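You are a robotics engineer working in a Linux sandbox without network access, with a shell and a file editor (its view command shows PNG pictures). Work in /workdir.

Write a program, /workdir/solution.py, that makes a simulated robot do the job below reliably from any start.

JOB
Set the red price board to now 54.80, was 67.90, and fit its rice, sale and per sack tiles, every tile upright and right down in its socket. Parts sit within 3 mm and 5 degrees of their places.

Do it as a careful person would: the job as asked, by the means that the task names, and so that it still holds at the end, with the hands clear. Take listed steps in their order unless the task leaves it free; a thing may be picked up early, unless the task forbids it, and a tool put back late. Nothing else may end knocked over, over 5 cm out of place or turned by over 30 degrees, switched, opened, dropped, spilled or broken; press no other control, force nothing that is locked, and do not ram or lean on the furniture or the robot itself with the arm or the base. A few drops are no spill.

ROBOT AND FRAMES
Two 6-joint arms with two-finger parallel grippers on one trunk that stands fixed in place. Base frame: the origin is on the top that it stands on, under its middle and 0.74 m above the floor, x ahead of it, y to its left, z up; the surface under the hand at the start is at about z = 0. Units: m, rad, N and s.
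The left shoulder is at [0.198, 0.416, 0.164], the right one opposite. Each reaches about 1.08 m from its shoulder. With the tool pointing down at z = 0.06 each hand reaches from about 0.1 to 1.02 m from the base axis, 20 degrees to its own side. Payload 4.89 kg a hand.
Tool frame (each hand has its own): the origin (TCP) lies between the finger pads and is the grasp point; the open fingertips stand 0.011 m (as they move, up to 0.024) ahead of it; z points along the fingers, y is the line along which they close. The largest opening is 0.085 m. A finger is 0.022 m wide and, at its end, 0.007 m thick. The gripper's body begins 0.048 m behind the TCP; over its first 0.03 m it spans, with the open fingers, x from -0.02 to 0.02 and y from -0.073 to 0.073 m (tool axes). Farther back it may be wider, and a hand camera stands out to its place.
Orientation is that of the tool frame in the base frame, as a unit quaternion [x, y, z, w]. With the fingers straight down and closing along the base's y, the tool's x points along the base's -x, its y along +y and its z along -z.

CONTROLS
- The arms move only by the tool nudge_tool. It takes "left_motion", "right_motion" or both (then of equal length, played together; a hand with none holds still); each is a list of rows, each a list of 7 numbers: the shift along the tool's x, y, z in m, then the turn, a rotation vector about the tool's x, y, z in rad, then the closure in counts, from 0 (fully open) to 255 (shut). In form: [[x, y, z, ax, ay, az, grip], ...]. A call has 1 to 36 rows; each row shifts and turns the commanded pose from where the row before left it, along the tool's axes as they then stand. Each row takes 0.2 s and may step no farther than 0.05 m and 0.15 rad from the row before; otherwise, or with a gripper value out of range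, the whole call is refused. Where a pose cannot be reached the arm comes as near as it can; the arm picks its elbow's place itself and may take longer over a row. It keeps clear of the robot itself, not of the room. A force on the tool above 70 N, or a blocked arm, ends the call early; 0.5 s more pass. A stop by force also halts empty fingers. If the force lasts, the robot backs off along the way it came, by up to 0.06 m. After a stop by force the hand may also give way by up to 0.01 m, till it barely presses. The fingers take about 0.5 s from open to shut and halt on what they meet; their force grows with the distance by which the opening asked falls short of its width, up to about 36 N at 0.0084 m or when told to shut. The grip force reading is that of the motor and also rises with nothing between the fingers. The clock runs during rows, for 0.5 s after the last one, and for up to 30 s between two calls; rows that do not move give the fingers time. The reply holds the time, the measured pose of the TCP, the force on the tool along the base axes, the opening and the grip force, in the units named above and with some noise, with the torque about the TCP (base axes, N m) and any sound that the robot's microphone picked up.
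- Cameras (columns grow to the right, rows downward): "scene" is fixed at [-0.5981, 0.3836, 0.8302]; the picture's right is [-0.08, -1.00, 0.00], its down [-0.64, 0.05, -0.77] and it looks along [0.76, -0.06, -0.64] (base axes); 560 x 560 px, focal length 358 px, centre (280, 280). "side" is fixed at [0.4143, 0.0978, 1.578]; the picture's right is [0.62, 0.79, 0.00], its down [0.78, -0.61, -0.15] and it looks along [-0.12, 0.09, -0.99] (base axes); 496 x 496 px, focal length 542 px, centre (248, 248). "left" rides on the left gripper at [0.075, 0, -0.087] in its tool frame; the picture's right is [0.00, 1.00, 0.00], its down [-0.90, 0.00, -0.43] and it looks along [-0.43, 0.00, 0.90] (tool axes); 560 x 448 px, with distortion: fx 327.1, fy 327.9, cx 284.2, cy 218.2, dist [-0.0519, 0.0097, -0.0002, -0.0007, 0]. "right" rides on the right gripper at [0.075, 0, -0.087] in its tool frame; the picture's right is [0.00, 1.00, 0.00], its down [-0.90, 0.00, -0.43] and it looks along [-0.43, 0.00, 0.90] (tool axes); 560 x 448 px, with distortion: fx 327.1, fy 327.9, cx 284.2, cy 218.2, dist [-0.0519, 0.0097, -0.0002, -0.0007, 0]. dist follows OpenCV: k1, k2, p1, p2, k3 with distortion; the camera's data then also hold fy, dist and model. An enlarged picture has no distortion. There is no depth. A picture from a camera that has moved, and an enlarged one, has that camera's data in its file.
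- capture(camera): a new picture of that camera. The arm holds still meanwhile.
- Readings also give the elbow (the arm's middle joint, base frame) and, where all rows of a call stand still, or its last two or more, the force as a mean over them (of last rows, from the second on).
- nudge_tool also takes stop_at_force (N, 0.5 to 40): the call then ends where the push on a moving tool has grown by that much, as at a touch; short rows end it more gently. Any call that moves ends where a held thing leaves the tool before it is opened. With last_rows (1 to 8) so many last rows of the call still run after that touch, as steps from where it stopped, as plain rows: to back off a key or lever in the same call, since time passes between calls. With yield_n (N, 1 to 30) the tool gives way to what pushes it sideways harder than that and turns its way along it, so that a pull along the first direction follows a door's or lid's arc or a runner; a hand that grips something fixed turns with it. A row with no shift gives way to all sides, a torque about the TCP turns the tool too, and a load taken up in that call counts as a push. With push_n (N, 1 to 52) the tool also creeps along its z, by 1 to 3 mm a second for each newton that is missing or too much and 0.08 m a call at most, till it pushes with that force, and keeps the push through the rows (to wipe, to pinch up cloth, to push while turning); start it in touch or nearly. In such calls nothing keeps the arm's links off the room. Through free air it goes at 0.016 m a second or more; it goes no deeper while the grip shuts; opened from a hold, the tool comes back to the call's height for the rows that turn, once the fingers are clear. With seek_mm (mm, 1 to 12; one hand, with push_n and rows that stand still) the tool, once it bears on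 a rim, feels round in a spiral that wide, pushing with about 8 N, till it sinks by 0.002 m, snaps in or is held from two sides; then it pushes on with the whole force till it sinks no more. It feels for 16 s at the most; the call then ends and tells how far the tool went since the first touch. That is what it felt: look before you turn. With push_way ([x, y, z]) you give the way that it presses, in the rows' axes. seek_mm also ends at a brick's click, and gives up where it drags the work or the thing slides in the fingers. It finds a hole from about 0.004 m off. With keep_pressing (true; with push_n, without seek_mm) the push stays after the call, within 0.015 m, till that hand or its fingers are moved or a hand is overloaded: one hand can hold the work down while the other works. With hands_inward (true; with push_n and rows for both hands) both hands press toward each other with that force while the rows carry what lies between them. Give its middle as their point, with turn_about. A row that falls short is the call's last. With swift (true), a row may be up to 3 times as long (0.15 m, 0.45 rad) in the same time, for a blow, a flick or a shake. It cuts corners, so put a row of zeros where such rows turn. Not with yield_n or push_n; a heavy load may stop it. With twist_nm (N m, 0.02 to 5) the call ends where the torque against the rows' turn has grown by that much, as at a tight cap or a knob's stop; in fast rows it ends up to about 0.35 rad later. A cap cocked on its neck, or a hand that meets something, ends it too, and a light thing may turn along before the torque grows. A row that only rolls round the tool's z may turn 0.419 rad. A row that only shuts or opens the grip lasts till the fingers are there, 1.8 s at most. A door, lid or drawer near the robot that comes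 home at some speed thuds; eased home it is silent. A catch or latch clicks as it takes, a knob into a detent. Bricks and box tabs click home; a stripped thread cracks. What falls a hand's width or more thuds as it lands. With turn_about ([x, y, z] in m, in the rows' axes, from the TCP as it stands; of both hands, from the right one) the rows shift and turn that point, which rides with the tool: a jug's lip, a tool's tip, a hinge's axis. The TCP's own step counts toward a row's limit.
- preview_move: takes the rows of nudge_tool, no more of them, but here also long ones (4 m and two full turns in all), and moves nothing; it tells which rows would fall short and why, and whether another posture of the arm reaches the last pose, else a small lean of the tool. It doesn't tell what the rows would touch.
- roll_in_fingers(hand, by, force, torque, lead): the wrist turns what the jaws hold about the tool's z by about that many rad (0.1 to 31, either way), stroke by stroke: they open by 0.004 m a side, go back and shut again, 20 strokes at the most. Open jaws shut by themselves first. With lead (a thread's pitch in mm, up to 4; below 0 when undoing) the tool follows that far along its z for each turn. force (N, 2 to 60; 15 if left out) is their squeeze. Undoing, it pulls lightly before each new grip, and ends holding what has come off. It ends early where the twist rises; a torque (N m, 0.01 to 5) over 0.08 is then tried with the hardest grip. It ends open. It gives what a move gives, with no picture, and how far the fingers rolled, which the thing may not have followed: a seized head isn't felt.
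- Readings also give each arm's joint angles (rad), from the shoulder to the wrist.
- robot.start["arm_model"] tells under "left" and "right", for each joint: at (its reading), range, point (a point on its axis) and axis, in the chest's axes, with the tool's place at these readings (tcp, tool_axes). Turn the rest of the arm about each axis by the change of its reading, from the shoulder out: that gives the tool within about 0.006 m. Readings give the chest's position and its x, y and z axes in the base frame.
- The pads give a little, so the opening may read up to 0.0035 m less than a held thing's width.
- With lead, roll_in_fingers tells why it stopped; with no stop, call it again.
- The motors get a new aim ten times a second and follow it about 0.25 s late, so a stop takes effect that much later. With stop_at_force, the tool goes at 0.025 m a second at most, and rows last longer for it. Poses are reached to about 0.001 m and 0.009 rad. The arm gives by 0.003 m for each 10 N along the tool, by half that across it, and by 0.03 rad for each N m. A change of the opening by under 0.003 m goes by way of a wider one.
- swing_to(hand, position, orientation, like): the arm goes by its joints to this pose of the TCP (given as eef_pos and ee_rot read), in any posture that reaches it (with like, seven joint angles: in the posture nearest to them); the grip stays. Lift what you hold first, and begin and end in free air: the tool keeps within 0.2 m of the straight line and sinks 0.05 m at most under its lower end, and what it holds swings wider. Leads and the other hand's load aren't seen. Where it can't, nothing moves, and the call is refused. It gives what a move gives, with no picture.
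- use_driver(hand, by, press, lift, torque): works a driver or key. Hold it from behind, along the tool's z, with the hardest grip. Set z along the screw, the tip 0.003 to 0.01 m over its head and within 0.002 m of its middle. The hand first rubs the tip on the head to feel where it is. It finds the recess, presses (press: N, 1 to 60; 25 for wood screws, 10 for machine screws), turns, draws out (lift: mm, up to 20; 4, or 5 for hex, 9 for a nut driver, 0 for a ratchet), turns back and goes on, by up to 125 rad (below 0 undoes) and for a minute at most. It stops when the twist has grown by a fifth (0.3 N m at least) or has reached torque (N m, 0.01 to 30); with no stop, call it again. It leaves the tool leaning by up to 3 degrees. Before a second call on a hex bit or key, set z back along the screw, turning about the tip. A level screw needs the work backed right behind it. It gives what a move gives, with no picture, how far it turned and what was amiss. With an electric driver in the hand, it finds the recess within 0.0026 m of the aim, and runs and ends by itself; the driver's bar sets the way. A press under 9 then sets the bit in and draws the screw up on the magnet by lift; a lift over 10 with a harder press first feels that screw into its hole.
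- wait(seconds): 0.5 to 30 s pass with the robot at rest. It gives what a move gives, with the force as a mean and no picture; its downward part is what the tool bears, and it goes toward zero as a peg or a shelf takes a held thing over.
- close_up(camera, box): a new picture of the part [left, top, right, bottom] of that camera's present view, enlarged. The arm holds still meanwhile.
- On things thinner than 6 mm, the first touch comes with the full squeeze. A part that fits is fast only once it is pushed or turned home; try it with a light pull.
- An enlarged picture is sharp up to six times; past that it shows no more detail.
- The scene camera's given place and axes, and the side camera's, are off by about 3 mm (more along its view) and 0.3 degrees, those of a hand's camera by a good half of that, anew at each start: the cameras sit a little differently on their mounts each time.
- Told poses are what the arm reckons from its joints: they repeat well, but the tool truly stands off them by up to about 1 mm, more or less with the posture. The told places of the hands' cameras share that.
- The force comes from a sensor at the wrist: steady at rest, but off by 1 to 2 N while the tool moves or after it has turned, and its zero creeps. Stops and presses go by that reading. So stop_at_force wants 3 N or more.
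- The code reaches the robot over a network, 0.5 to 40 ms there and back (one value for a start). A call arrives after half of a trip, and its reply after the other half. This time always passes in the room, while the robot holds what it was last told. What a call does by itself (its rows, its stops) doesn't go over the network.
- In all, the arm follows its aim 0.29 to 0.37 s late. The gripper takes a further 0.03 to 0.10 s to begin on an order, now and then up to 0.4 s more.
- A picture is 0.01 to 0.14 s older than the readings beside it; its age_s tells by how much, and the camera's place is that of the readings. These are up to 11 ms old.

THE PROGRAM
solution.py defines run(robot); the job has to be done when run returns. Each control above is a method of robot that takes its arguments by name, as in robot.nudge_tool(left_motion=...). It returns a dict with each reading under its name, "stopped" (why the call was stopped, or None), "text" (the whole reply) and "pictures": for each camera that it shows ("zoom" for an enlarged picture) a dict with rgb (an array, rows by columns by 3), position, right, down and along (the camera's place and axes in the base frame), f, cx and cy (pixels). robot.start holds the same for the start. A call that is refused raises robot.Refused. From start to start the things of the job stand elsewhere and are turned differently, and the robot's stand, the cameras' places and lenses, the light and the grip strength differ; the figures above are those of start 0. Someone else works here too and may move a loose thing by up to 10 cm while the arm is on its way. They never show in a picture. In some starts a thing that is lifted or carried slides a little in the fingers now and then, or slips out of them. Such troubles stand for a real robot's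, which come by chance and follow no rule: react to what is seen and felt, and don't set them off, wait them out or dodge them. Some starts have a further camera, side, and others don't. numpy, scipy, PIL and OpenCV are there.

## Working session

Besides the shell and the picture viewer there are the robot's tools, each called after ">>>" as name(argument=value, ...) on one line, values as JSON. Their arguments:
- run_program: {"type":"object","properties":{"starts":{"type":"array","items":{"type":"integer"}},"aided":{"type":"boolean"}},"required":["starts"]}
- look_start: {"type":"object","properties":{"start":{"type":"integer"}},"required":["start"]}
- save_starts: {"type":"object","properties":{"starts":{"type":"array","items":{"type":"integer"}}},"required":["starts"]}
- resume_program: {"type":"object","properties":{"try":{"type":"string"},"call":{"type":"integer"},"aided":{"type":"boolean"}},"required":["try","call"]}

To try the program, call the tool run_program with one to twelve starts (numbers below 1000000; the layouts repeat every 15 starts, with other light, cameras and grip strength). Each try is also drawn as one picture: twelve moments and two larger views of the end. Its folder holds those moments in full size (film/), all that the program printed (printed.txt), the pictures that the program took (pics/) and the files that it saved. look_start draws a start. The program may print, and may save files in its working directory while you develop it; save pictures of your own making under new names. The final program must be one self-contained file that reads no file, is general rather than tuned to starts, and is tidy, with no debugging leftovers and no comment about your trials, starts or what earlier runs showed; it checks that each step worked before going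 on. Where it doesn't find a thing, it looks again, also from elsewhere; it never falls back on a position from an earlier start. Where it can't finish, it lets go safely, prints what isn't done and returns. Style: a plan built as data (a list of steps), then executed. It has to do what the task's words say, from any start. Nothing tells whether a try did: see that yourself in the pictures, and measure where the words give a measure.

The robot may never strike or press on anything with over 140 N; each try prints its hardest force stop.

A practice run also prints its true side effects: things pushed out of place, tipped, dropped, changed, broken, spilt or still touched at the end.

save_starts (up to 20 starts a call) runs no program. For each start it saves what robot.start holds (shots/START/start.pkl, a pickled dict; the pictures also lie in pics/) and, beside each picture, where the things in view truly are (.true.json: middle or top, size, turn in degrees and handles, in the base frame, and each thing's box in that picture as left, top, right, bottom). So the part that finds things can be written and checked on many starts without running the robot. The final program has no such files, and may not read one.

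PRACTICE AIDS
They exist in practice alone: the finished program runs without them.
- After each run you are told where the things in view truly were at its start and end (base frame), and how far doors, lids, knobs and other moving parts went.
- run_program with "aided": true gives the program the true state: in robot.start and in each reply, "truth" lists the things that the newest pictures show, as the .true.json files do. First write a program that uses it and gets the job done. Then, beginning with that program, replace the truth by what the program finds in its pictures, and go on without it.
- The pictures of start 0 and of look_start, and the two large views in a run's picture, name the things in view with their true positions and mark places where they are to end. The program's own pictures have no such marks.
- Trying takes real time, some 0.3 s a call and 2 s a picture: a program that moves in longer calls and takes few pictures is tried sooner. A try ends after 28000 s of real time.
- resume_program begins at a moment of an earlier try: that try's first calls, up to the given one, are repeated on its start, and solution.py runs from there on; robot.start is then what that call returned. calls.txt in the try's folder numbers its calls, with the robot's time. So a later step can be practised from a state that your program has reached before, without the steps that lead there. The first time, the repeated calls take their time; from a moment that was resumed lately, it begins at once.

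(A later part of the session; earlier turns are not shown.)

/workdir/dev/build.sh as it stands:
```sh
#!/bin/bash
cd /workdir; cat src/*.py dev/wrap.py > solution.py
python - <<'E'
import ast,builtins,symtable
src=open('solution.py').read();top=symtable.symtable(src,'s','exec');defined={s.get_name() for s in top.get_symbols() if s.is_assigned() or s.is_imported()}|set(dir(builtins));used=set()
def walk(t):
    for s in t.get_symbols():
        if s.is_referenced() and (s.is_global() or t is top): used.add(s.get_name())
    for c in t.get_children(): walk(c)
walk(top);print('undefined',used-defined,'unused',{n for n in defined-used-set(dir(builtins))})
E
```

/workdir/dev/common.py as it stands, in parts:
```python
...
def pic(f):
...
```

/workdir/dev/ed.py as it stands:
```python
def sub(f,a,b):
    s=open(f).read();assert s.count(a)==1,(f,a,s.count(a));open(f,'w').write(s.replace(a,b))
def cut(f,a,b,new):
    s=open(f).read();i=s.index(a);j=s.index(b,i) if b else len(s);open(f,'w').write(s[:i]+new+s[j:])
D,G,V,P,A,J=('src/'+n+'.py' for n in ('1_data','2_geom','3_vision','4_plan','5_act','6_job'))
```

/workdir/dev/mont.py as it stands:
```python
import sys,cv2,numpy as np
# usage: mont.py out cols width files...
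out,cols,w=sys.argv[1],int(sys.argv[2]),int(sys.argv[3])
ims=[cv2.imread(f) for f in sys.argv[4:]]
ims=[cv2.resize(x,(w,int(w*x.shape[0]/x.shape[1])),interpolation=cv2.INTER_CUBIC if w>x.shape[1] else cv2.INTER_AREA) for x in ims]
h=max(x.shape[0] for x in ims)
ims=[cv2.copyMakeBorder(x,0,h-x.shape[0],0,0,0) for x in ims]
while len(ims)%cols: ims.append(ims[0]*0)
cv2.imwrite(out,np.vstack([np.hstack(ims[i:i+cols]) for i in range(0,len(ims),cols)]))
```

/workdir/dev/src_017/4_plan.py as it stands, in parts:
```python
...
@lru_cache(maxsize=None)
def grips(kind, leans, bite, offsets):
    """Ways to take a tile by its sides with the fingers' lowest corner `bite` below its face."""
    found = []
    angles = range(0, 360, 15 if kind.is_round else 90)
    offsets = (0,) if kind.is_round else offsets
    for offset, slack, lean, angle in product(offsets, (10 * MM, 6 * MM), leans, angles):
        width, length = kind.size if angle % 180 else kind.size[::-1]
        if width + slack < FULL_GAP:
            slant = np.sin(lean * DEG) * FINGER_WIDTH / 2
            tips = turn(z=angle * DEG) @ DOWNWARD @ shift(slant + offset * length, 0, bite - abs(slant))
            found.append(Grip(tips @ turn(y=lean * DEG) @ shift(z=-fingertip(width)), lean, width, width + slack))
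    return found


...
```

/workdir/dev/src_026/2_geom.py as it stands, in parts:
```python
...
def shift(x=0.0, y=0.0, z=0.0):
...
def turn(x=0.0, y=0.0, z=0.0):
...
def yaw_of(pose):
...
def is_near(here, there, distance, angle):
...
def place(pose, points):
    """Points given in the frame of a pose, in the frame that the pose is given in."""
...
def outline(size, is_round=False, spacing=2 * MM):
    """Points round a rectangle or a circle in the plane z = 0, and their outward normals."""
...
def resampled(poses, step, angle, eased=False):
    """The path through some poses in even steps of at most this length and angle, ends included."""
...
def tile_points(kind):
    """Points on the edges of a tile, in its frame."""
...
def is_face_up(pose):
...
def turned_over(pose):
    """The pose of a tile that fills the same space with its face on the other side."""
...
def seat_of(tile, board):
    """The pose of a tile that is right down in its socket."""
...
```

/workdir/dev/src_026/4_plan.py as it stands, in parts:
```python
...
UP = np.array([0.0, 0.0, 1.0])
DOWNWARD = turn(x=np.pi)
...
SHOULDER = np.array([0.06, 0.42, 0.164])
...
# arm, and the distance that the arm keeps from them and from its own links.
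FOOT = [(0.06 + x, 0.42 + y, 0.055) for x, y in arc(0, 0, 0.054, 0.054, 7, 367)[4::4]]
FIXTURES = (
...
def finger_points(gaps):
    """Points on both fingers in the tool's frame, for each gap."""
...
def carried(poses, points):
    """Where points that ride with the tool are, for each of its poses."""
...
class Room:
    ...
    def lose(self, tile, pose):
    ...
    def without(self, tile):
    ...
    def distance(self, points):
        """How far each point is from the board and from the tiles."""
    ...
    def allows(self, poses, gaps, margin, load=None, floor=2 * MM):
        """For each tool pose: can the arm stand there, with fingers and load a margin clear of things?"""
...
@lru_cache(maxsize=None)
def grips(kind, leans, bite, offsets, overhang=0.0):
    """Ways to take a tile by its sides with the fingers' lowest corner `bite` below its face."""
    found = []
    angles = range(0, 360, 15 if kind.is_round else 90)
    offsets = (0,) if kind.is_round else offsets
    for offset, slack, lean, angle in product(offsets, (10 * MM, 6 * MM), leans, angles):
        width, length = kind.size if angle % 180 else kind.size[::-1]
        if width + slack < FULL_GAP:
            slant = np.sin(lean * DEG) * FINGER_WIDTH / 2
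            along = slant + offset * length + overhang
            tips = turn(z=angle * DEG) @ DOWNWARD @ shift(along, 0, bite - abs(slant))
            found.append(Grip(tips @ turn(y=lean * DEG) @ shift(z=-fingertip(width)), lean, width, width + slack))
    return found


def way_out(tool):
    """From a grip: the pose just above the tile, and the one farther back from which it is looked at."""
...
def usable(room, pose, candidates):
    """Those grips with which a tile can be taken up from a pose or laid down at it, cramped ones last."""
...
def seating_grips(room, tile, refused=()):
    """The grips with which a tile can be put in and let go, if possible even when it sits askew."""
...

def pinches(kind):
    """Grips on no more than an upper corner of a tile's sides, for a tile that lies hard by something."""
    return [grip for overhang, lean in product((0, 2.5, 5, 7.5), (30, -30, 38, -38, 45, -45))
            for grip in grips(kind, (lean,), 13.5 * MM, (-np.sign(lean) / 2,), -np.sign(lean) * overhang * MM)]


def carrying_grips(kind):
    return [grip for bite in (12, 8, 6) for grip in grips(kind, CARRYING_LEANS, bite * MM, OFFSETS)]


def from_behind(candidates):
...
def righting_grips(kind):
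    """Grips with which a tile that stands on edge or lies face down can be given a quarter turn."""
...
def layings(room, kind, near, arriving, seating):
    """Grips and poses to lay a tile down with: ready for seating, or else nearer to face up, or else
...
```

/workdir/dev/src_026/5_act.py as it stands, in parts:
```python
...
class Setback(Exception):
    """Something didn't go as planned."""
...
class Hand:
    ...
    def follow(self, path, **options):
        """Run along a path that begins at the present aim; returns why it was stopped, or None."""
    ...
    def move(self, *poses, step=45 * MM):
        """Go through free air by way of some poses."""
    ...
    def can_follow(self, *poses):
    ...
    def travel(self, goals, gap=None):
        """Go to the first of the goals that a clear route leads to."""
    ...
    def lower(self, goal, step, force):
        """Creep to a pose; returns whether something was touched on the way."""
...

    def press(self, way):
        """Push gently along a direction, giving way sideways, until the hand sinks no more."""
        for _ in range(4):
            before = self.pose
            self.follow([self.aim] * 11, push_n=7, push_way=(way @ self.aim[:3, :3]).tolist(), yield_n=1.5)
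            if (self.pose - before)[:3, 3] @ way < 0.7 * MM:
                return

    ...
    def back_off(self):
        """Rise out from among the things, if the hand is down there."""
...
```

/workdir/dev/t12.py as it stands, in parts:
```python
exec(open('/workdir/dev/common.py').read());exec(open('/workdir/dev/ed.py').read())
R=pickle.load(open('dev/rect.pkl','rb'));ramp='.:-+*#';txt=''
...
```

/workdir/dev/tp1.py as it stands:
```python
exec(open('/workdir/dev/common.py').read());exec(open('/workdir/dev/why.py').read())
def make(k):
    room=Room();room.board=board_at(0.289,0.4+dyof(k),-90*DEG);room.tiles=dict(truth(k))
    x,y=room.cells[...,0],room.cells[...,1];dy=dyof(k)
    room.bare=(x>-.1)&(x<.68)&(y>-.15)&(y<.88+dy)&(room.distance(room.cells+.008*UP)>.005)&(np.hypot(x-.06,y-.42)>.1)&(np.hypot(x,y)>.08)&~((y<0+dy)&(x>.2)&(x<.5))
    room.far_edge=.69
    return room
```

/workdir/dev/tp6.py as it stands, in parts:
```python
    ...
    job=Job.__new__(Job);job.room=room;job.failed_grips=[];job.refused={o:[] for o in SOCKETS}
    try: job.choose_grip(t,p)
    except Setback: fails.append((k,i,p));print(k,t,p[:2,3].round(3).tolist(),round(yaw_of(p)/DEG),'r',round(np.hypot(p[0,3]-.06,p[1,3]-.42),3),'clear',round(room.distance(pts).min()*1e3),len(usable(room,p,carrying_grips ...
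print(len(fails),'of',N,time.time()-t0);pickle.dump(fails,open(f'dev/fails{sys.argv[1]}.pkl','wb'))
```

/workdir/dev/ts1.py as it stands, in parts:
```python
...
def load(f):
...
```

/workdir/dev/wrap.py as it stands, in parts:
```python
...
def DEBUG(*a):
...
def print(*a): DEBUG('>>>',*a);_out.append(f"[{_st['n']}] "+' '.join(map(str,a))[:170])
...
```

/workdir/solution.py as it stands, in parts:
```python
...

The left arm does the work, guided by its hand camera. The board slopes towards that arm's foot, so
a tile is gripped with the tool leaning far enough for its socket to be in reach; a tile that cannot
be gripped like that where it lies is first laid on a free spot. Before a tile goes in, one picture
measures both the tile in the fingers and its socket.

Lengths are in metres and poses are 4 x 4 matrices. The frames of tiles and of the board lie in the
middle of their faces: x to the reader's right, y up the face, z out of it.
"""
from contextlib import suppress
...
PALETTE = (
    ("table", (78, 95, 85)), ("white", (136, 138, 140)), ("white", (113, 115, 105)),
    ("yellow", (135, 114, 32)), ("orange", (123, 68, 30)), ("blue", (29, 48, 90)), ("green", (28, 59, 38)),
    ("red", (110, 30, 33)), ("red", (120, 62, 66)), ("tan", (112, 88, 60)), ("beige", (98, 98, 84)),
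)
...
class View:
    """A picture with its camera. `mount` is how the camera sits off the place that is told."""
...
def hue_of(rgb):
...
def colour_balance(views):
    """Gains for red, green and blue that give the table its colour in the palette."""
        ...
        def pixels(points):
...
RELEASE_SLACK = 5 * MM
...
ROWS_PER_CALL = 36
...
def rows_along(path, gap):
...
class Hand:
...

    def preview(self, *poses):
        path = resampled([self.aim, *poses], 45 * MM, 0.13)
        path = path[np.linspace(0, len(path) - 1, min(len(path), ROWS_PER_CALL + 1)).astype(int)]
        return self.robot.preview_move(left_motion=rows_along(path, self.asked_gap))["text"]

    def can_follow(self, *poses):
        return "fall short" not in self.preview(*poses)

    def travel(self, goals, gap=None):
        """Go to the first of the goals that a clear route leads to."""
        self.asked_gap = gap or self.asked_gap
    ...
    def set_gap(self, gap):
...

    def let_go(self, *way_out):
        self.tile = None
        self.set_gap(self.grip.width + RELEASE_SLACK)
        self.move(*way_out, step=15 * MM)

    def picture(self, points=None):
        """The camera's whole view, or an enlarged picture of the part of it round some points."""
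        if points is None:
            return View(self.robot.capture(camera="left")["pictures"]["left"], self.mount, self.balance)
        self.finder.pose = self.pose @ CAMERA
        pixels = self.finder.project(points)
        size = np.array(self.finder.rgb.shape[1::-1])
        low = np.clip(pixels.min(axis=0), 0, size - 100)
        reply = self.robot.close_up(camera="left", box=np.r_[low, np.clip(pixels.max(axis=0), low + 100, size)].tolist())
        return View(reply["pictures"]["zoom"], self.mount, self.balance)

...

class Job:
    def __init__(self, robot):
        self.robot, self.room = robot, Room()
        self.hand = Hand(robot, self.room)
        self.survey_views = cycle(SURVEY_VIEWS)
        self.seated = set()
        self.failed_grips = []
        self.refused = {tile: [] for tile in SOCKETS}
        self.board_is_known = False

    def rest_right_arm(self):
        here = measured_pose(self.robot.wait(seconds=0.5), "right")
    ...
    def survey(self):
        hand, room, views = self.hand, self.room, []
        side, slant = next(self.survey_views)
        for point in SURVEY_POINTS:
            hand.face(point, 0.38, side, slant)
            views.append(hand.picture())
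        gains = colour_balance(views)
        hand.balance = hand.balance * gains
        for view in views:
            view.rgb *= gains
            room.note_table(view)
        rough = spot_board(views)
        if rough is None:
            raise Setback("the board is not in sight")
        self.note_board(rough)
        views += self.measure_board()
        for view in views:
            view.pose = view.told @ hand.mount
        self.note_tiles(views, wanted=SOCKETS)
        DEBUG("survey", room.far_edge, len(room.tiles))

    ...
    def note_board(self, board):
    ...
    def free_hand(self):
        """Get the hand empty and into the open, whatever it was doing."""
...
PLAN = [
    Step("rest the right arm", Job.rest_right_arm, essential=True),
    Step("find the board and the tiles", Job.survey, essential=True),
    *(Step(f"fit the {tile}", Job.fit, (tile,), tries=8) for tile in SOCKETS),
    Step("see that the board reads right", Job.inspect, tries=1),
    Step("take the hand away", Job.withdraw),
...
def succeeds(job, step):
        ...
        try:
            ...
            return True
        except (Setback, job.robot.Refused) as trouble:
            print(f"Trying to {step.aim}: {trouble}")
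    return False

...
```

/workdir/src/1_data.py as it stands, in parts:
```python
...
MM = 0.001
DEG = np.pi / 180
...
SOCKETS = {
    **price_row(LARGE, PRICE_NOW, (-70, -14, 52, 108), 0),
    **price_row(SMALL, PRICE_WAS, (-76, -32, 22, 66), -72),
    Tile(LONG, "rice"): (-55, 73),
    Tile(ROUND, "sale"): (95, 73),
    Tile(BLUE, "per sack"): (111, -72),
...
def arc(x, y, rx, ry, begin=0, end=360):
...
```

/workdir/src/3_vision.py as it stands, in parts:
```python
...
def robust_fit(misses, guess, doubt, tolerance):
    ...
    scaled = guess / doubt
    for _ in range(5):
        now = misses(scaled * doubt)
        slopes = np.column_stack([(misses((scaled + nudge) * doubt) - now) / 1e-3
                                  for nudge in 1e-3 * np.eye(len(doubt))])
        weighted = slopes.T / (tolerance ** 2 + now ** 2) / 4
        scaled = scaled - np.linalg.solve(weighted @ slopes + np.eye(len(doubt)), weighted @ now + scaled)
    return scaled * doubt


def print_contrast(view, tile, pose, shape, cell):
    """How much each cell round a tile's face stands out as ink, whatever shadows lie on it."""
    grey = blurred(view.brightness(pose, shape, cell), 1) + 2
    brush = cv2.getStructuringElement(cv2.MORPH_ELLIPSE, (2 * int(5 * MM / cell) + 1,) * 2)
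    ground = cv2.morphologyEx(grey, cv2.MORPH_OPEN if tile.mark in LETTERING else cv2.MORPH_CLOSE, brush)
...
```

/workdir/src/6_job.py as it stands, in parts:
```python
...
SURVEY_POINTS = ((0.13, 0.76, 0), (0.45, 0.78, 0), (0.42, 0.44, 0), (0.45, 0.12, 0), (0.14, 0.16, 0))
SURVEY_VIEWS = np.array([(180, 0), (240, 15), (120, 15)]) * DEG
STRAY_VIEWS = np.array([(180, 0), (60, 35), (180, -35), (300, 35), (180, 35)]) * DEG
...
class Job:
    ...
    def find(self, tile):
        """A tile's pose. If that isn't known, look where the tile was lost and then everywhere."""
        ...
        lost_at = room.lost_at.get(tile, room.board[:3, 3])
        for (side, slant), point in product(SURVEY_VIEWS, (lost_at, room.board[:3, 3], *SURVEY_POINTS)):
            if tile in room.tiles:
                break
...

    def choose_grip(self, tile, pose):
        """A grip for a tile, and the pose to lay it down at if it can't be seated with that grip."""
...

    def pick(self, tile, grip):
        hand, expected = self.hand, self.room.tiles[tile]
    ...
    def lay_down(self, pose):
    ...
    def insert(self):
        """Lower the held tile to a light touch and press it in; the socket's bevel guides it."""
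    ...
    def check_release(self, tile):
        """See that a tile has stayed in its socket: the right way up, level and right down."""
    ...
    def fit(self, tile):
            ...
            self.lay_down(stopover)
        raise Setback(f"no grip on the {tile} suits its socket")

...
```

```bash
cd /workdir && cp -r src dev/src_028 && python - <<'E'
exec(open('dev/ed.py').read())
open(P,'a').write('''

def drags(room, tile, pose):
    """Ways to draw a tile out of a tight place with shut fingertips on its top: a tool pose and a shift."""
    room, kind = room.without(tile), tile.kind
    top = max(pose, turned_over(pose), key=lambda side: side[2, 2])
    if not is_face_up(top):
        return
    fingers, tools = finger_points(np.zeros(1))[0], []
    for lean, side, spin in product((30, 50, 60), range(0, 360, 15), (90, 180, 270)):
        attitude = turn(z=side * DEG) @ turn(y=lean * DEG) @ turn(z=spin * DEG) @ DOWNWARD
        points = place(attitude, fingers)
        tip = points[points[:, 2] < points[:, 2].min() + MM].mean(axis=0)
        tools += [shift(*spot - tip) @ attitude
                  for spot in place(top, outline(np.subtract(kind.size, 9 * MM), kind.is_round, 12 * MM)[0])]
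    tools = np.array(tools)
    for stage in range(3):
        tools = tools[room.allows([tools, *way_out(tools)][stage], 0, 3 * MM)]
    corners = place(pose, tile_points(kind))
    for way in outline((90 * MM, 90 * MM), is_round=True, spacing=12 * MM)[0]:
        stages = [shift(*share * way) for share in (0.25, 0.5, 0.75, 1)]
        swept = carried(np.array(stages), corners)
        from_foot = [norm((part - SHOULDER)[..., :2], axis=-1).min() for part in (corners, swept)]
        if room.distance(swept).min() > 0 and from_foot[1] > min(from_foot[0] - MM, 0.08):
            fine = np.all([room.allows(stage @ tools, 0, 2 * MM) for stage in stages], axis=0)
            if fine.any() and usable(room, stages[-1] @ top, carrying_grips(kind)):
                yield tools[fine.argmax()], way
''')
E
cat > dev/td2.py <<'E'
exec(open('/workdir/dev/tp1.py').read())
F=[f for s in glob.glob('dev/fails*.pkl') for f in pickle.load(open(s,'rb'))]
F+=[(7,5,shift(.166,.407,.016)@turn(z=-77*DEG)),(8,6,shift(.165,.366,.016)@turn(z=139*DEG)),(9,6,shift(.149,.431,.016)@turn(z=-91*DEG))]
order=list(SOCKETS)
for k,i,p in F:
    room=make(k);t=order[i]
    for o in order[:i]: room.tiles[o]=seat_of(o,room.board)
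    room.tiles[t]=p;t0=time.time()
    d=list(drags(room,t,p));print(k,t,p[:2,3].round(3).tolist(),round(yaw_of(p)/DEG),round(np.hypot(p[0,3]-.06,p[1,3]-.42),3),len(usable(room,p,pinches(t.kind))),[(round(np.degrees(np.arccos(-a[2,2]))),round(np.degrees(np.arctan2(w[1],w[0])))) for a,w in d][:5],round(time.time()-t0,1))
E
python dev/td2.py
```

```text
0 small '0' tile [0.167, 0.325] -62 0.143 0 [(50, 168), (30, -177), (30, -161), (30, -146), (30, -131)] 3.6
4 small '7' tile [0.003, 0.333] 78 0.104 38 [(50, 153), (50, 168), (50, -177), (50, -161), (50, -146)] 3.4
0 small '0' tile [0.041, 0.321] -60 0.101 14 [(50, 168), (50, -177), (50, -161), (50, -146), (50, -131)] 2.5
10 small '7' tile [0.171, 0.32] -80 0.15 0 [(30, 168), (30, -177), (30, -161), (30, -146), (30, -131)] 3.1
14 small '7' tile [0.065, 0.322] -125 0.098 0 [(50, 0), (50, -177), (50, -161), (50, -146), (50, -131)] 3.4
14 small '6' tile [0.169, 0.388] -166 0.113 0 [(30, -116), (30, -100), (30, -85)] 0.8
5 small '7' tile [0.058, 0.328] 72 0.092 0 [(50, -161), (50, -146), (50, -131), (50, -116), (50, -100)] 1.8
13 small '7' tile [0.061, 0.321] -126 0.099 0 [(50, 0), (50, -177), (50, -161), (50, -146), (50, -131)] 2.6
2 small '0' tile [0.159, 0.38] 9 0.107 0 [(30, -116), (30, -100), (30, -85), (30, -70)] 1.0
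1 small '0' tile [0.051, 0.323] 126 0.098 0 [(50, -177), (50, -161), (50, -146), (50, -131), (50, -116)] 2.0
9 small '7' tile [0.169, 0.367] 39 0.121 0 [(30, -146), (30, -131), (30, -116), (30, -100), (30, -85)] 2.3
4 small '7' tile [0.064, 0.328] 75 0.092 4 [(50, -161), (50, -146), (50, -131), (50, -116), (50, -100)] 1.8
1 small '7' tile [0.074, 0.323] -50 0.098 0 [(50, 0), (60, 15), (50, -161), (50, -146), (50, -131)] 2.2
2 small '7' tile [0.046, 0.323] 140 0.098 20 [(50, 168), (50, -177), (50, -161), (50, -146), (50, -131)] 2.3
7 small '7' tile [0.166, 0.407] -77 0.107 0 [(50, -85)] 0.5
8 small '9' tile [0.165, 0.366] 139 0.118 0 [(50, -146), (30, -131), (30, -116), (30, -100)] 1.0
9 small '9' tile [0.149, 0.431] -91 0.09 4 [] 0.3
```

```bash
cd /workdir && python - <<'E'
exec(open('dev/ed.py').read())
cut(P,"def drags(",None,'''def touches(kind, top):
    """Leaning tool poses with the shut fingertips on a tile's upper side, near its rim."""
    spots = place(top, outline(np.subtract(kind.size, 9 * MM), kind.is_round, 12 * MM)[0])
    for lean, side, spin in product((30, 50, 60), range(0, 360, 15), (90, 180, 270)):
        attitude = turn(z=side * DEG) @ turn(y=lean * DEG) @ turn(z=spin * DEG) @ DOWNWARD
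        fingers = place(attitude, finger_points(np.zeros(1))[0])
        tip = fingers[fingers[:, 2] < fingers[:, 2].min() + MM].mean(axis=0)
        yield from (shift(*spot - tip) @ attitude for spot in spots)


def drags(room, tile, pose):
    """Ways to draw a tile out of a tight place by its upper side: each is a tool pose and a shift."""
    def leeway(way):
        corners = place(shift(*way) @ pose, tile_points(tile.kind))
        return min(room.distance(corners).min(), norm((corners - SHOULDER)[:, :2], axis=1).min() - FOOT_RADIUS)

    room, top = room.without(tile), pose if is_face_up(pose) else turned_over(pose)
    tools = np.array(list(touches(tile.kind, top)))
    tools = tools[room.allows(tools, 0, 3 * MM) & is_face_up(top)]
    tools = tools[np.all([room.allows(poses, 0, 3 * MM) for poses in way_out(tools)], axis=0)]
    for way in sorted(np.array(arc(0, 0, 45 * MM, 45 * MM)), key=leeway, reverse=True):
        stages = np.linspace(way / 4, way, 4)
        fine = np.all([room.allows(shift(*stage) @ tools, 0, 2 * MM) for stage in stages], axis=0)
        if fine.any() and min(map(leeway, stages)) > 0:
            yield tools[fine.argmax()], way
''')
sub(P,"FOOT = [","FOOT_RADIUS = 68 * MM\nFOOT = [")
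sub(A,"    def press(self, way):\n",'''    def push(self, path, way, force, **options):
        return self.follow(path, push_n=force, push_way=(way @ self.aim[:3, :3]).tolist(), **options)

    def press(self, way):
''')
sub(A,"self.follow([self.aim] * 11, push_n=7, push_way=(way @ self.aim[:3, :3]).tolist(), yield_n=1.5)","self.push([self.aim] * 11, way, 7, yield_n=1.5)")
cut(J,"    def choose_grip(","    def pick(",'''    def grip_choices(self, tile, pose):
        """Grips for a tile, each with the pose to lay it down at if it can't be seated with that grip."""
        failed = [grip for grip, at in self.failed_grips if is_near(at, pose, 5 * MM, 10 * DEG)]

        def promising(candidates):
            left = [grip for grip in usable(self.room, pose, candidates) if failed.count(grip) < 2]
            return sorted(left, key=failed.count)

        kind, seating = tile.kind, seating_grips(self.room, tile, self.refused[tile])
        if is_face_up(pose) and len(failed) < 3:
            yield from ((grip, None) for grip in promising(seating) if grip not in failed)
        for candidates in (carrying_grips(kind), righting_grips(kind), from_behind(carrying_grips(kind)),
                           pinches(kind) + from_behind(pinches(kind))):
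            yield from layings(self.room, kind, pose[:3, 3], promising(candidates)[:12], seating[:8])

    def drag(self, tile):
        """Draw a tile that lies too tight to be gripped a little way into the open."""
        hand, pose = self.hand, self.room.tiles[tile]
        for tool, way in islice(drags(self.room, tile, pose), 4):
            above, back = way_out(tool)
            with suppress(NoRoute):
                hand.travel([back], 1 * MM)
                DEBUG("drag", pose, way / MM, tool)
                if hand.can_follow(above, tool, shift(*way) @ tool):
                    self.room.lose(tile, pose)
                    hand.move(above, shift(z=8 * MM) @ tool, step=25 * MM)
                    hand.lower(shift(z=-3 * MM) @ tool, 1 * MM, 4.5)
                    hand.push(resampled([hand.aim, shift(*way) @ hand.aim], 3 * MM, 0.02), -UP, 5)
                    DEBUG("dragged", (hand.pose - tool)[:3, 3] / MM)
                    return hand.back_off()
        self.room.lose(tile, pose)
        raise Setback(f"there is no way to grip the {tile}")

''')
cut(J,"        for _ in range(5):\n            grip, stopover","        raise Setback(f\"no grip on the",'''        for _ in range(5):
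            grip, stopover = next(self.grip_choices(tile, self.find(tile)), (None, None))
            DEBUG("grip", tile, grip, stopover is not None)
            if grip is None:
                self.drag(tile)
                continue
            self.pick(tile, grip)
            if stopover is None:
                self.insert()
                self.check_release(tile)
                return
            self.lay_down(stopover)
''')
E
python dev/td2.py; dev/build.sh
```

```text
0 small '0' tile [0.167, 0.325] -62 0.143 0 [(30, -165), (30, -150), (30, -135), (30, 180), (30, -120)] 4.6
4 small '7' tile [0.003, 0.333] 78 0.104 38 [(50, -120), (50, -105), (50, -135), (50, -90), (50, -150)] 1.3
0 small '0' tile [0.041, 0.321] -60 0.101 14 [(50, -90), (50, -105), (50, -75), (50, -120), (50, -60)] 0.9
10 small '7' tile [0.171, 0.32] -80 0.15 0 [(30, -165), (30, -150), (30, 180), (30, -135), (50, 165)] 4.3
14 small '7' tile [0.065, 0.322] -125 0.098 0 [(50, -105), (50, -120), (50, -135), (50, -90), (50, -150)] 1.5
14 small '6' tile [0.169, 0.388] -166 0.113 0 [(30, -105), (30, -90), (30, -120), (30, -75)] 1.3
5 small '7' tile [0.058, 0.328] 72 0.092 0 [(50, -105), (50, -90), (50, -120), (50, -75), (50, -135)] 0.6
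13 small '7' tile [0.061, 0.321] -126 0.099 0 [(50, -90), (50, -105), (50, -75), (50, -120), (50, -60)] 1.5
2 small '0' tile [0.159, 0.38] 9 0.107 0 [(30, -105), (30, -90), (30, -120), (30, -75), (60, -135)] 1.7
1 small '0' tile [0.051, 0.323] 126 0.098 0 [(50, -90), (50, -105), (50, -75), (50, -120), (50, -60)] 0.7
9 small '7' tile [0.169, 0.367] 39 0.121 0 [(30, -105), (30, -120), (30, -90), (30, -135), (30, -75)] 2.9
4 small '7' tile [0.064, 0.328] 75 0.092 4 [(50, -105), (50, -120), (50, -90), (50, -135), (50, -150)] 0.6
1 small '7' tile [0.074, 0.323] -50 0.098 0 [(50, -30), (50, -15), (50, -45), (50, 0), (50, 0)] 1.5
2 small '7' tile [0.046, 0.323] 140 0.098 20 [(50, -105), (50, -90), (50, -120), (50, -75), (50, -135)] 0.8
7 small '7' tile [0.166, 0.407] -77 0.107 0 [(50, -105), (50, -90)] 0.5
8 small '9' tile [0.165, 0.366] 139 0.118 0 [(30, -135), (30, -120), (30, -105), (30, -90)] 1.7
9 small '9' tile [0.149, 0.431] -91 0.09 4 [] 0.3
undefined set() unused {'_tb'}
```

>>> resume_program(try="027_start37", call=533, aided=true)

```text
start 37: the program ran to its end; ended at 1166 s after 154 calls; force stops 0; side effects: none; picture: runs/029_start37/film.png
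truly, at the start (base frame, m): large five tile middle [0.362, 0.786, 0.009], turned -45.0 degrees; large four tile middle [0.335, 0.692, 0.009], turned -97.0 degrees; large eight tile middle [0.218, 0.703, 0.009], turned -7.0 degrees; large zero tile middle [0.361, 0.941, 0.009], turned -82.0 degrees; small six tile middle [0.368, 0.314, 0.009], turned -88.0 degrees; small seven tile middle [0.179, 0.27, 0.009], turned -139.0 degrees; small nine tile middle [0.136, 0.137, 0.009], turned -87.0 degrees; small zero tile middle [0.138, 0.199, 0.009], turned -56.0 degrees; rice name tile middle [0.527, 0.815, 0.008], turned -53.0 degrees; per sack tile middle [0.437, 0.193, 0.008], turned -161.0 degrees; round sale tile middle [0.464, 0.296, 0.008], turned 143.0 degrees; long tongue middle [0.37, 0.055, 0.006], turned -90.0 degrees; large three tile middle [0.21, 0.88, 0.009], turned -100.0 degrees; short tongue middle [0.365, -0.03, 0.006], turned -90.0 degrees; large six tile middle [0.21, 0.795, 0.009], turned -102.0 degrees; small two tile middle [0.275, 0.155, 0.009], turned -65.0 degrees
truly, at the end (base frame, m): large five tile middle [0.289, 0.57, 0.061], turned -90.0 degrees; large four tile middle [0.289, 0.514, 0.061], turned -90.0 degrees; large eight tile middle [0.289, 0.448, 0.061], turned -90.0 degrees; large zero tile middle [0.289, 0.392, 0.061], turned -90.0 degrees; small six tile middle [0.221, 0.576, 0.036], turned -90.0 degrees; small seven tile middle [0.221, 0.532, 0.036], turned -90.0 degrees; small nine tile middle [0.221, 0.478, 0.036], turned -90.0 degrees; small zero tile middle [0.221, 0.434, 0.036], turned -90.0 degrees; rice name tile middle [0.358, 0.555, 0.085], turned -90.0 degrees; per sack tile middle [0.221, 0.389, 0.035],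 turned -90.0 degrees; round sale tile middle [0.358, 0.405, 0.085], turned -90.0 degrees; large six tile middle [0.21, 0.795, 0.009], turned -102.0 degrees; large three tile middle [0.21, 0.88, 0.009], turned -100.0 degrees; price board middle [0.292, 0.5, 0.047], turned -90.0 degrees; slipper sign middle [0.22, -0.435, 0.018], turned -84.0 degrees
[67] Trying to fit the small '7' tile: the fingers didn't close on the small '7' tile
[74] Trying to fit the small '7' tile: there is no room for this grip on the small '7' tile
[152] The board reads now 54.80, was 67.90, and all its tiles are in.
```

```bash
cd /workdir && cat > dev/lg.sh <<'E'
grep -v "sits\|  fit\|touched\|socket\|inhand\|lowered" runs/$1*/log.txt | sed 's/nudge_tool stopped in row \([0-9]*\).*\(\[[-0-9., ]*\]\) \[\]/row \1 \2/' | cut -c1-150
E
chmod +x dev/lg.sh; dev/lg.sh 029 | head -60
```

```text
[32 926s] board @[291.3 500.4  58. ]/-90/20 [ 1.8 -0.  -4.  -1.6 -1.4  4.4] 0.41
[32 926s] survey 0.69 15
[32 926s] grip small '7' tile None False
[34 942s] drag @[166.1 408.   16. ]/-77/0 [-11.6 -43.5] [ 22.5   5.   21.4 -95.8 -99.8  46.6]
[38 951s] dragged [-11.3 -44.9  -1.6]
[43 960s] search small '7' tile None
[48 970s]    ~force [-3.3, -4.1, -7.7]
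[54 984s]    ~force [-2.9, -4.6, -8.0]
[57 988s]    ~force [-2.5, -6.0, -5.7]
[58 988s] grip small '7' tile G(180,45,3) True
[61 997s] examine small '7' tile @[155.4 363.8  16. ]/-77/0 [ 0.4  0.1  0.  -0.  -0.   0. ]
[65 1003s] gap -11.60
[67 1006s] >>> Trying to fit the small '7' tile: the fingers didn't close on the small '7' tile
[70 1010s] search small '7' tile @[155.7 364.1  16. ]/-77/0
[70 1010s] grip small '7' tile G(0,-45,3) True
[72 1018s]    ~force [-1.8, -5.5, -5.0]
[73 1019s]    ~force [-2.0, -5.7, -5.5]
[74 1019s] examine small '7' tile @[155.7 364.1  16. ]/-77/0 [-0.7 -0.5  0.  -0.   0.  -0.2]
[74 1019s] >>> Trying to fit the small '7' tile: there is no room for this grip on the small '7' tile
[74 1019s] grip small '7' tile None False
[77 1032s] drag @[155.  364.6  16. ]/-78/0 [-11.6 -43.5] [  14.2    6.    24.5  -93.7 -128.2   34.3]
[80 1037s]    ~ row 12 [0.2, 0.1, 1.8]
[81 1041s] dragged [-10.9 -43.6  -1. ]
[86 1049s] search small '7' tile None
[91 1061s]    ~force [-3.7, -3.3, -7.7]
[92 1062s]    ~force [-3.3, -4.0, -7.8]
[99 1077s]    ~force [-3.7, -4.5, -7.6]
[102 1081s]    ~force [-2.5, -5.7, -6.0]
[103 1081s] grip small '7' tile G(180,54,5) True
[106 1089s] examine small '7' tile @[147.4 317.4  16. ]/-78/0 [ 0.8 -0.1  0.  -0.   0.   0.1]
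[115 1106s]    ~ row 14 [-0.2, -0.3, 0.5]
[115 1106s] laid @[192.5 267.5  16. ]/-140/0 [ 1.3  0.3 -0.2  0.2  0.  -0. ]
[118 1111s] grip small '7' tile G(270,35,5) False
[121 1115s] examine small '7' tile @[192.5 267.5  16. ]/-140/0 [ 0.1  1.3  0.  -0.   0.  -0.4]
[133 1136s]    ~ row 23 [0.2, 0.3, 0.5]
[134 1138s]    ~force [-2.1, -0.2, 6.7]
[137 1142s] released @[220.4 532.3  42.8]/-90/20 [ 0.  -0.3  0.3  0.5  0.3  0. ]
[150 1158s] board @[291.2 500.5  58. ]/-90/20 [ 1.6 -0.6 -4.2 -3.1 -0.1  1.6] 0.95
[152 1166s] >>> The board reads now 54.80, was 67.90, and all its tiles are in.
```

```bash
cd /workdir && F=$(ls runs/029_start37/pics | grep left.png | sort -n | tail -2 | sed 's#^#runs/029_start37/pics/#'); echo $F; python dev/mont.py view/s2.png 3 500 $F runs/028_start141/pics/200_left.png
```

```text
runs/029_start37/pics/660_left.png runs/029_start37/pics/677_left.png
```

View /workdir/view/s2.png

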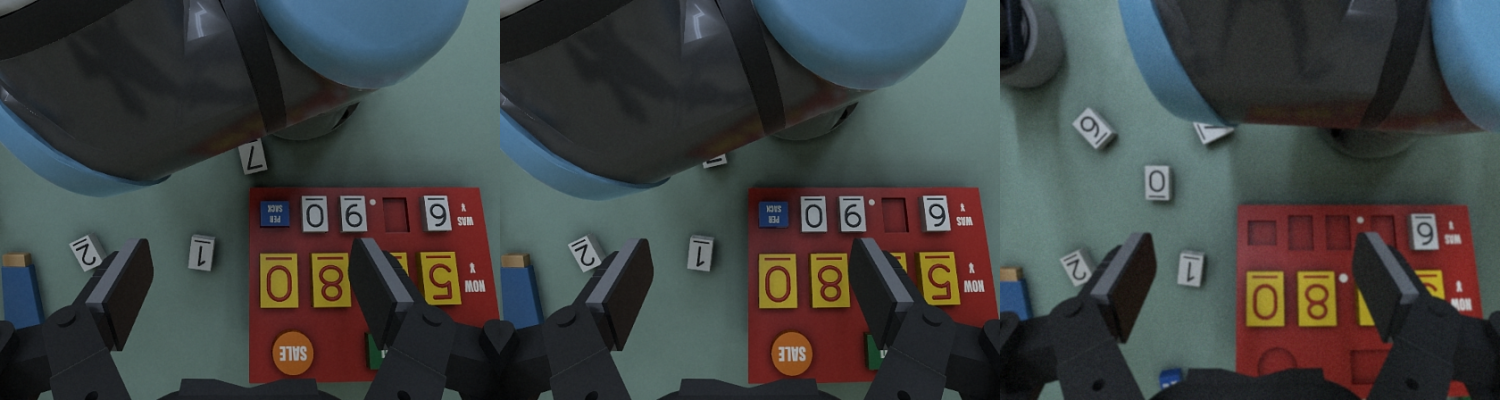

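```bash
cd /workdir && python - <<'E'
exec(open('dev/ed.py').read())
cut(P,"def pinches(","def carrying_grips","")
sub(P,"def grips(kind, leans, bite, offsets, overhang=0.0):","def grips(kind, leans, bite, offsets):")
sub(P,"            along = slant + offset * length + overhang\n            tips = turn(z=angle * DEG) @ DOWNWARD @ shift(along, 0, bite - abs(slant))","            tips = turn(z=angle * DEG) @ DOWNWARD @ shift(slant + offset * length, 0, bite - abs(slant))")
sub(J,"from_behind(carrying_grips(kind)),\n                           pinches(kind) + from_behind(pinches(kind))):","from_behind(carrying_grips(kind))):")
sub(J,"        for (side, slant), point in product(SURVEY_VIEWS, (lost_at, room.board[:3, 3], *SURVEY_POINTS)):\n","        for (side, slant), point in chain(product(STRAY_VIEWS, [lost_at]), product(SURVEY_VIEWS, SURVEY_POINTS)):\n")
sub(J,"                    self.room.lose(tile, pose)\n","                    self.room.lose(tile, shift(*way) @ pose)\n")
sub('dev/tp6.py',"try: job.choose_grip(t,p)\n    except Setback:","if not (next(job.grip_choices(t,p),None) or next(drags(room,t,p),None)):")
E
dev/build.sh
```

```text
undefined set() unused {'_tb'}
```

>>> resume_program(try="027_start38", call=570, aided=true)

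```text
start 38: the program ran to its end; ended at 1103 s after 105 calls; force stops 0; side effects: none; picture: runs/030_start38/film.png
truly, at the start (base frame, m): large five tile middle [0.376, 0.678, 0.009], turned -85.0 degrees; large four tile middle [0.372, 0.605, 0.009], turned 92.0 degrees; large eight tile middle [0.039, 0.633, 0.009], turned 28.0 degrees; large zero tile middle [0.389, 0.813, 0.009], turned 76.0 degrees; small six tile middle [0.315, 0.118, 0.009], turned -108.0 degrees; small seven tile middle [0.089, 0.314, 0.009], turned -129.0 degrees; small nine tile middle [0.085, 0.159, 0.009], turned 179.0 degrees; small zero tile middle [0.245, 0.12, 0.009], turned 110.0 degrees; rice name tile middle [0.461, 0.672, 0.008], turned -78.0 degrees; per sack tile middle [0.387, 0.065, 0.008], turned -30.0 degrees; round sale tile middle [0.454, 0.2, 0.008], turned 121.0 degrees; long tongue middle [0.37, -0.045, 0.006], turned -90.0 degrees; large three tile middle [0.21, 0.78, 0.009], turned -100.0 degrees; small two tile middle [0.275, 0.055, 0.009], turned -65.0 degrees; small one tile middle [0.275, 0.2, 0.009], turned -98.0 degrees; short tongue middle [0.365, -0.13, 0.006], turned -90.0 degrees
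truly, at the end (base frame, m): large five tile middle [0.289, 0.47, 0.061], turned -90.0 degrees; large four tile middle [0.289, 0.414, 0.061], turned -90.0 degrees; large eight tile middle [0.289, 0.348, 0.061], turned -90.0 degrees; large zero tile middle [0.289, 0.292, 0.061], turned -90.0 degrees; small six tile middle [0.221, 0.476, 0.036], turned -90.0 degrees; small seven tile middle [0.221, 0.432, 0.036], turned -90.0 degrees; small nine tile middle [0.221, 0.378, 0.036], turned -90.0 degrees; small zero tile middle [0.221, 0.334, 0.036], turned -90.0 degrees; rice name tile middle [0.358, 0.455, 0.085], turned -90.0 degrees; per sack tile middle [0.221, 0.289, 0.035], turned -90.0 degrees; round sale tile middle [0.358, 0.305, 0.085], turned -90.0 degrees; large three tile middle [0.21, 0.78, 0.009], turned -100.0 degrees; large six tile middle [0.21, 0.695, 0.009], turned -102.0 degrees
[66] Trying to fit the small '9' tile: the small '9' tile slipped out of the fingers
[103] The board reads now 54.80, was 67.90, and all its tiles are in.
```

```bash
cd /workdir && dev/lg.sh 030 | grep -v "~force" | head -60
```

```text
[30 966s] board @[288.4 399.2  58. ]/-91/20 [ 2.8 -0.9  0.8 -2.4  1.   6.7] 0.41
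[30 966s] survey 0.69 15
[30 966s] grip small '9' tile None False
[32 980s] drag @[162.4 366.7  16. ]/138/0 [-31.8 -31.8] [-14.2   6.   24.5 -93.4 128.5 -34.4]
[35 986s]    ~ row 12 [0.9, 0.2, 0.9]
[36 990s] dragged [-31.9 -32.5  -0.7]
[41 999s] search small '9' tile None
[56 1025s] grip small '9' tile G(0,40,5) True
[59 1033s] examine small '9' tile @[131.7 334.1  16. ]/139/0 [-0.3  0.1  0.  -0.   0.  -0.2]
[66 1043s] >>> Trying to fit the small '9' tile: the small '9' tile slipped out of the fingers
[70 1047s] search small '9' tile @[159.9 221.7  16. ]/179/0
[70 1047s] grip small '9' tile G(270,48,5) False
[73 1052s] examine small '9' tile @[159.9 221.7  16. ]/179/0 [-1.1 -0.3  0.  -0.  -0.   0.1]
[84 1072s]    ~ row 22 [-0.5, -0.3, -0.4]
[89 1079s] released @[217.5 378.5  42.8]/-91/20 [ 0.9 -0.2 -0.5 -2.6  0.9 -0.2]
[101 1093s] board @[288.5 399.5  58. ]/-90/20 [ 2.8 -0.8  0.8 -2.1  1.   6. ] 0.99
[103 1103s] >>> The board reads now 54.80, was 67.90, and all its tiles are in.
```

```bash
cd /workdir && cp -r src dev/src_030 && python - <<'E'
exec(open('dev/ed.py').read())
cut(D,"The left arm does the work","Lengths are in metres",'''The left arm does the work, guided by its hand camera. The board slopes towards that arm's foot, so
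a tile is gripped with the tool leaning far enough for its socket to be in reach. A tile that cannot
be gripped like that where it lies is first dragged into the open, turned face up or laid on a free
spot. Before a tile goes in, one picture measures both the tile in the fingers and its socket.

PLAN, at the end of the file, lists the steps. A step that meets a setback is tried again.

''')
sub(J,"        side, slant = next(self.survey_views)\n","        side, slant = next(self.survey_views)\n        self.free_hand()\n")
sub(A,'''        reply = self.robot.close_up(camera="left", box=np.r_[low, np.clip(pixels.max(axis=0), low + 100, size)].tolist())''','''        high = np.clip(pixels.max(axis=0), low + 100, size)
        reply = self.robot.close_up(camera="left", box=np.r_[low, high].tolist())''')
sub(A,'''    def preview(self, *poses):
        path = resampled([self.aim, *poses], 45 * MM, 0.13)
        path = path[np.linspace(0, len(path) - 1, min(len(path), ROWS_PER_CALL + 1)).astype(int)]
        return self.robot.preview_move(left_motion=rows_along(path, self.asked_gap))["text"]

    def can_follow(self, *poses):
        return "fall short" not in self.preview(*poses)
''','''    def can_follow(self, *poses):
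        path = resampled([self.aim, *poses], 45 * MM, 0.13)
        path = path[np.linspace(0, len(path) - 1, min(len(path), ROWS_PER_CALL + 1)).astype(int)]
        return "fall short" not in self.robot.preview_move(left_motion=rows_along(path, self.asked_gap))["text"]
''')
sub(A,'''    def let_go(self, *way_out):
        self.tile = None
        self.set_gap(self.grip.width + RELEASE_SLACK)
        self.move(*way_out, step=15 * MM)''','''    def let_go(self, *retreat):
        self.tile = None
        self.set_gap(self.grip.width + RELEASE_SLACK)
        self.move(*retreat, step=15 * MM)''')
sub(J,"        except (Setback, job.robot.Refused) as trouble:","        except (Setback, job.robot.Refused, cv2.error, np.linalg.LinAlgError) as trouble:")
sub(J,"class Job:\n",'''class Job:
    """What is known and done so far, and the actions that the plan is made of."""

''')
E
cat > dev/final.sh <<'E'
#!/bin/bash
cd /workdir; cat src/*.py | grep -v '^ *DEBUG(' > solution.py; python -c "import solution" && grep -c DEBUG solution.py; wc -l solution.py; awk 'length>116{print FILENAME": "FNR": "length}' solution.py; rm -rf __pycache__
E
chmod +x dev/final.sh; dev/build.sh; dev/final.sh; python - <<'E'
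exec(open('/workdir/dev/common.py').read())
out=[]
for d in sorted(glob.glob('runs/01[357]_*')+glob.glob('runs/02[0378]_*')):
    fs_=sorted(glob.glob(d+'/pics/*_left.png'),key=lambda f:int(os.path.basename(f).split('_')[0]))
    vs=[View(pic(f),I,one) for f in [f for f in fs_ if not os.path.basename(f).startswith('000')][:5]];g=colour_balance(vs)
    t=np.array(PALETTE[0][1]);out.append((norm(hue_of(t/g)-hue_of(t)),g[1]))
print(np.sort(np.array(out),axis=0).T)
E
```

```text
undefined set() unused {'_tb'}
0
1807 solution.py
[[0.01 0.01 0.01 0.02 0.02 0.02 0.02 0.02 0.03 0.03 0.03 0.03 0.04 0.04 0.05 0.05 0.05 0.05 0.06 0.06 0.06 0.06 0.07 0.07 0.09 0.09 0.09 0.11 0.12]
 [0.86 0.88 0.9  0.92 0.93 0.94 0.94 0.95 0.95 0.97 0.98 1.02 1.06 1.08 1.08 1.09 1.09 1.1  1.1  1.12 1.13 1.14 1.14 1.15 1.15 1.18 1.21 1.21 1.22]]
```

```bash
cd /workdir && cat > dev/shiftb.py <<'E'

# ---- board belief injection (practice only) ----
_ins=Job.insert;_cnt=[0]
def _shifted(self):
    _cnt[0]+=1
    if _cnt[0] in (3,9):
        self.note_board(shift(.02,.03 if _cnt[0]==3 else -.07)@self.room.board);_out.append('SHIFT')
    if _cnt[0]==6:
        self.note_board(shift(.004,-.005)@self.room.board);_out.append('SHIFT small')
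    return _ins(self)
Job.insert=_shifted
E
dev/build.sh; cat dev/shiftb.py >> solution.py
```

```text
undefined set() unused {'_tb'}
```

>>> run_program(starts=[41], aided=true)

```text
start 41: the program ran to its end; ended at 709 s after 402 calls; force stops 0; side effects: none; picture: runs/031_start41/film.png
truly, at the start (base frame, m): large five tile middle [0.305, 0.733, 0.009], turned -75.0 degrees; large four tile middle [0.428, 0.612, 0.009], turned -113.0 degrees; large eight tile middle [0.218, 0.612, 0.009], turned -151.0 degrees; large zero tile middle [0.363, 0.813, 0.009], turned 94.0 degrees; small six tile middle [0.362, 0.209, 0.009], turned -120.0 degrees; small seven tile middle [0.147, 0.232, 0.009], turned 107.0 degrees; small nine tile middle [0.152, -0.048, 0.009], turned 172.0 degrees; small zero tile middle [0.26, 0.132, 0.009], turned -155.0 degrees; rice name tile middle [0.562, 0.608, 0.008], turned -52.0 degrees; per sack tile middle [0.375, 0.074, 0.008], turned -43.0 degrees; round sale tile middle [0.479, 0.23, 0.008], turned 0.0 degrees; large three tile middle [0.21, 0.78, 0.009], turned -100.0 degrees; long tongue middle [0.37, -0.045, 0.006], turned -90.0 degrees; small two tile middle [0.275, 0.055, 0.009], turned -65.0 degrees; large six tile middle [0.21, 0.695, 0.009], turned -102.0 degrees; short tongue middle [0.365, -0.13, 0.006], turned -90.0 degrees
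truly, at the end (base frame, m): large five tile middle [0.289, 0.47, 0.061], turned -90.0 degrees; large four tile middle [0.289, 0.414, 0.061], turned -90.0 degrees; large eight tile middle [0.289, 0.348, 0.061], turned -90.0 degrees; large zero tile middle [0.289, 0.292, 0.061], turned -90.0 degrees; small six tile middle [0.221, 0.476, 0.036], turned -90.0 degrees; small seven tile middle [0.221, 0.432, 0.036], turned -90.0 degrees; small nine tile middle [0.221, 0.378, 0.036], turned -90.0 degrees; small zero tile middle [0.221, 0.334, 0.036], turned -90.0 degrees; rice name tile middle [0.358, 0.455, 0.085], turned -90.0 degrees; per sack tile middle [0.221, 0.289, 0.035], turned -90.0 degrees; round sale tile middle [0.358, 0.305, 0.085], turned -90.0 degrees; large three tile middle [0.21, 0.78, 0.009], turned -100.0 degrees; large six tile middle [0.21, 0.695, 0.009], turned -102.0 degrees; slipper sign middle [0.22, -0.535, 0.018], turned -84.0 degrees
SHIFT
[96] Trying to fit the large '8' tile: the socket of the large '8' tile can't be made out
SHIFT small
SHIFT
[277] Trying to fit the small '0' tile: the socket of the small '0' tile can't be made out
[402] The board reads now 54.80, was 67.90, and all its tiles are in.
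```

```bash
cd /workdir && grep "socket\|touched\|lowered\|board" runs/031_start41/log.txt | cut -c1-110 | sed -n 7,42p
```

```text
[64 102s] lowered @[287.9 413.7  67.6]/-91/20 [ 0.5 -0.5  0.8 -0.3  0.7 -0.2]
[96 162s] socket @[307.3 377.7  67.4]/-91/20 [-2.4  2.4 -0.8 -0.  -0.1 -0.3] 0.03
[96 162s] >>> Trying to fit the large '8' tile: the socket of the large '8' tile can't be made out
[129 208s] board @[291.8 399.1  58. ]/-90/20 [ 0.5 -0.  -0.4  0.9  0.   2.5] 0.93
[140 236s] socket @[288.1 347.1  67.4]/-90/20 [-0.5  0.   0.3 -0.1 -0.2 -0. ] 1.00
[143 244s] touched @[288.  347.7  67.7]/-90/20 [ 0.5  0.   1.7 -0.2  0.2  0.1]
[144 246s] lowered @[288.  347.7  67.7]/-90/20 [ 0.1  0.   1.4 -0.7  0.2  0.4]
[160 272s] socket @[287.6 291.6  67.4]/-90/20 [ 0.8  0.4  0.3 -0.  -0.1  0.1] 0.98
[163 280s] touched @[287.9 290.8  67.9]/-90/20 [-0.2  0.2  1.6 -0.1  0.2  0. ]
[164 282s] lowered @[287.9 290.8  67.9]/-90/20 [-0.1  0.2  1.3 -0.1  0.6 -0. ]
[180 305s] socket @[225.3 470.2  42.8]/-90/20 [-5.1 -2.5  1.7 -0.1  0.1 -0. ] 0.62
[183 311s] touched @[222.3 475.4  43.5]/-90/20 [ 0.6  0.5  5.8 -0.  -0.1  0.1]
[184 314s] lowered @[222.3 475.4  43.5]/-90/20 [ 0.5  0.5  5.7 -0.  -0.1  0.1]
[188 318s] socket @[222.4 475.4  42.8]/-90/20 [-0.1 -1.4  0.9 -0.  -0.  -0. ] 1.00
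[191 326s] touched @[220.7 475.5  43.1]/-90/20 [ 0.3  0.2 -0.2 -0.2  0.  -0. ]
[192 329s] lowered @[220.7 475.5  43.1]/-90/20 [ 0.1  0.1 -0.3 -0.6 -0.  -0. ]
[222 384s] socket @[220.5 431.5  42.8]/-90/20 [ 0.4  0.4 -0.2  0.   0.   0. ] 0.74
[225 392s] touched @[220.9 431.1  42.7]/-90/20 [-0.1  0.1  0.8 -0.2 -0.1 -0.1]
[226 395s] lowered @[220.9 431.1  42.7]/-90/20 [-0.2  0.2  0.6 -0.1 -0.1 -0.2]
[258 455s] socket @[220.6 377.1  42.8]/-90/20 [-0.2  0.  -0.2  0.   0.  -0. ] 0.74
[261 463s] touched @[220.7 377.3  42.6]/-90/20 [ 0.  -0.1  0.9 -0.3 -0.  -0.1]
[262 466s] lowered @[220.7 377.3  42.6]/-90/20 [-0.2  0.1  0.4 -0.9 -0.1  0.2]
[277 490s] socket @[240.4 263.3  42.8]/-90/20 [ 3.   1.2 -0.4  0.   0.2  0.4] 0.10
[277 490s] >>> Trying to fit the small '0' tile: the socket of the small '0' tile can't be made out
[312 542s] board @[291.6 399.   58. ]/-90/20 [ 0.5 -0.8 -0.5 -0.9  0.2  2.1] 0.90
[323 569s] socket @[220.2 333.3  42.8]/-90/20 [ 0.7 -0.  -0.1  0.   0.1  0.1] 0.97
[326 576s] touched @[220.2 332.5  42.7]/-90/20 [ 0.6  0.2  1.8  0.1 -0.2  0. ]
[327 579s] lowered @[220.2 332.5  42.7]/-90/20 [ 0.6  0.2  1.5  0.  -0.2 -0.1]
[341 602s] socket @[356.8 453.2  92.4]/-90/20 [-1.2 -0.7  0.4 -0.  -0.  -0. ] 0.69
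[344 609s] touched @[356.  454.4  92.6]/-90/20 [-0.4 -0.3  0.1  0.1  0.2  0.1]
[345 612s] lowered @[356.  454.4  92.6]/-90/20 [ 0.1  0.2 -0.5  0.1  0.6  0.2]
[360 635s] socket @[355.6 304.4  92.4]/-90/20 [ 0.2  0.9 -0.5 -0.   0.  -0.1] 0.99
[363 641s] touched @[356.6 304.2  92.2]/-90/20 [0.5 0.4 6.3 0.1 0.3 0.1]
[365 647s] lowered @[356.6 304.2  92.2]/-90/20 [ 0.2  0.2  1.6  0.2 -0.1  0.1]
[380 667s] socket @[220.2 288.8  42.8]/-90/20 [ 1.   0.1  0.1 -0.  -0.3 -0.7] 0.97
[383 676s] touched @[220.3 287.8  42.9]/-91/20 [ 0.5  0.2  0.3 -0.1 -0.1  0.1]
```

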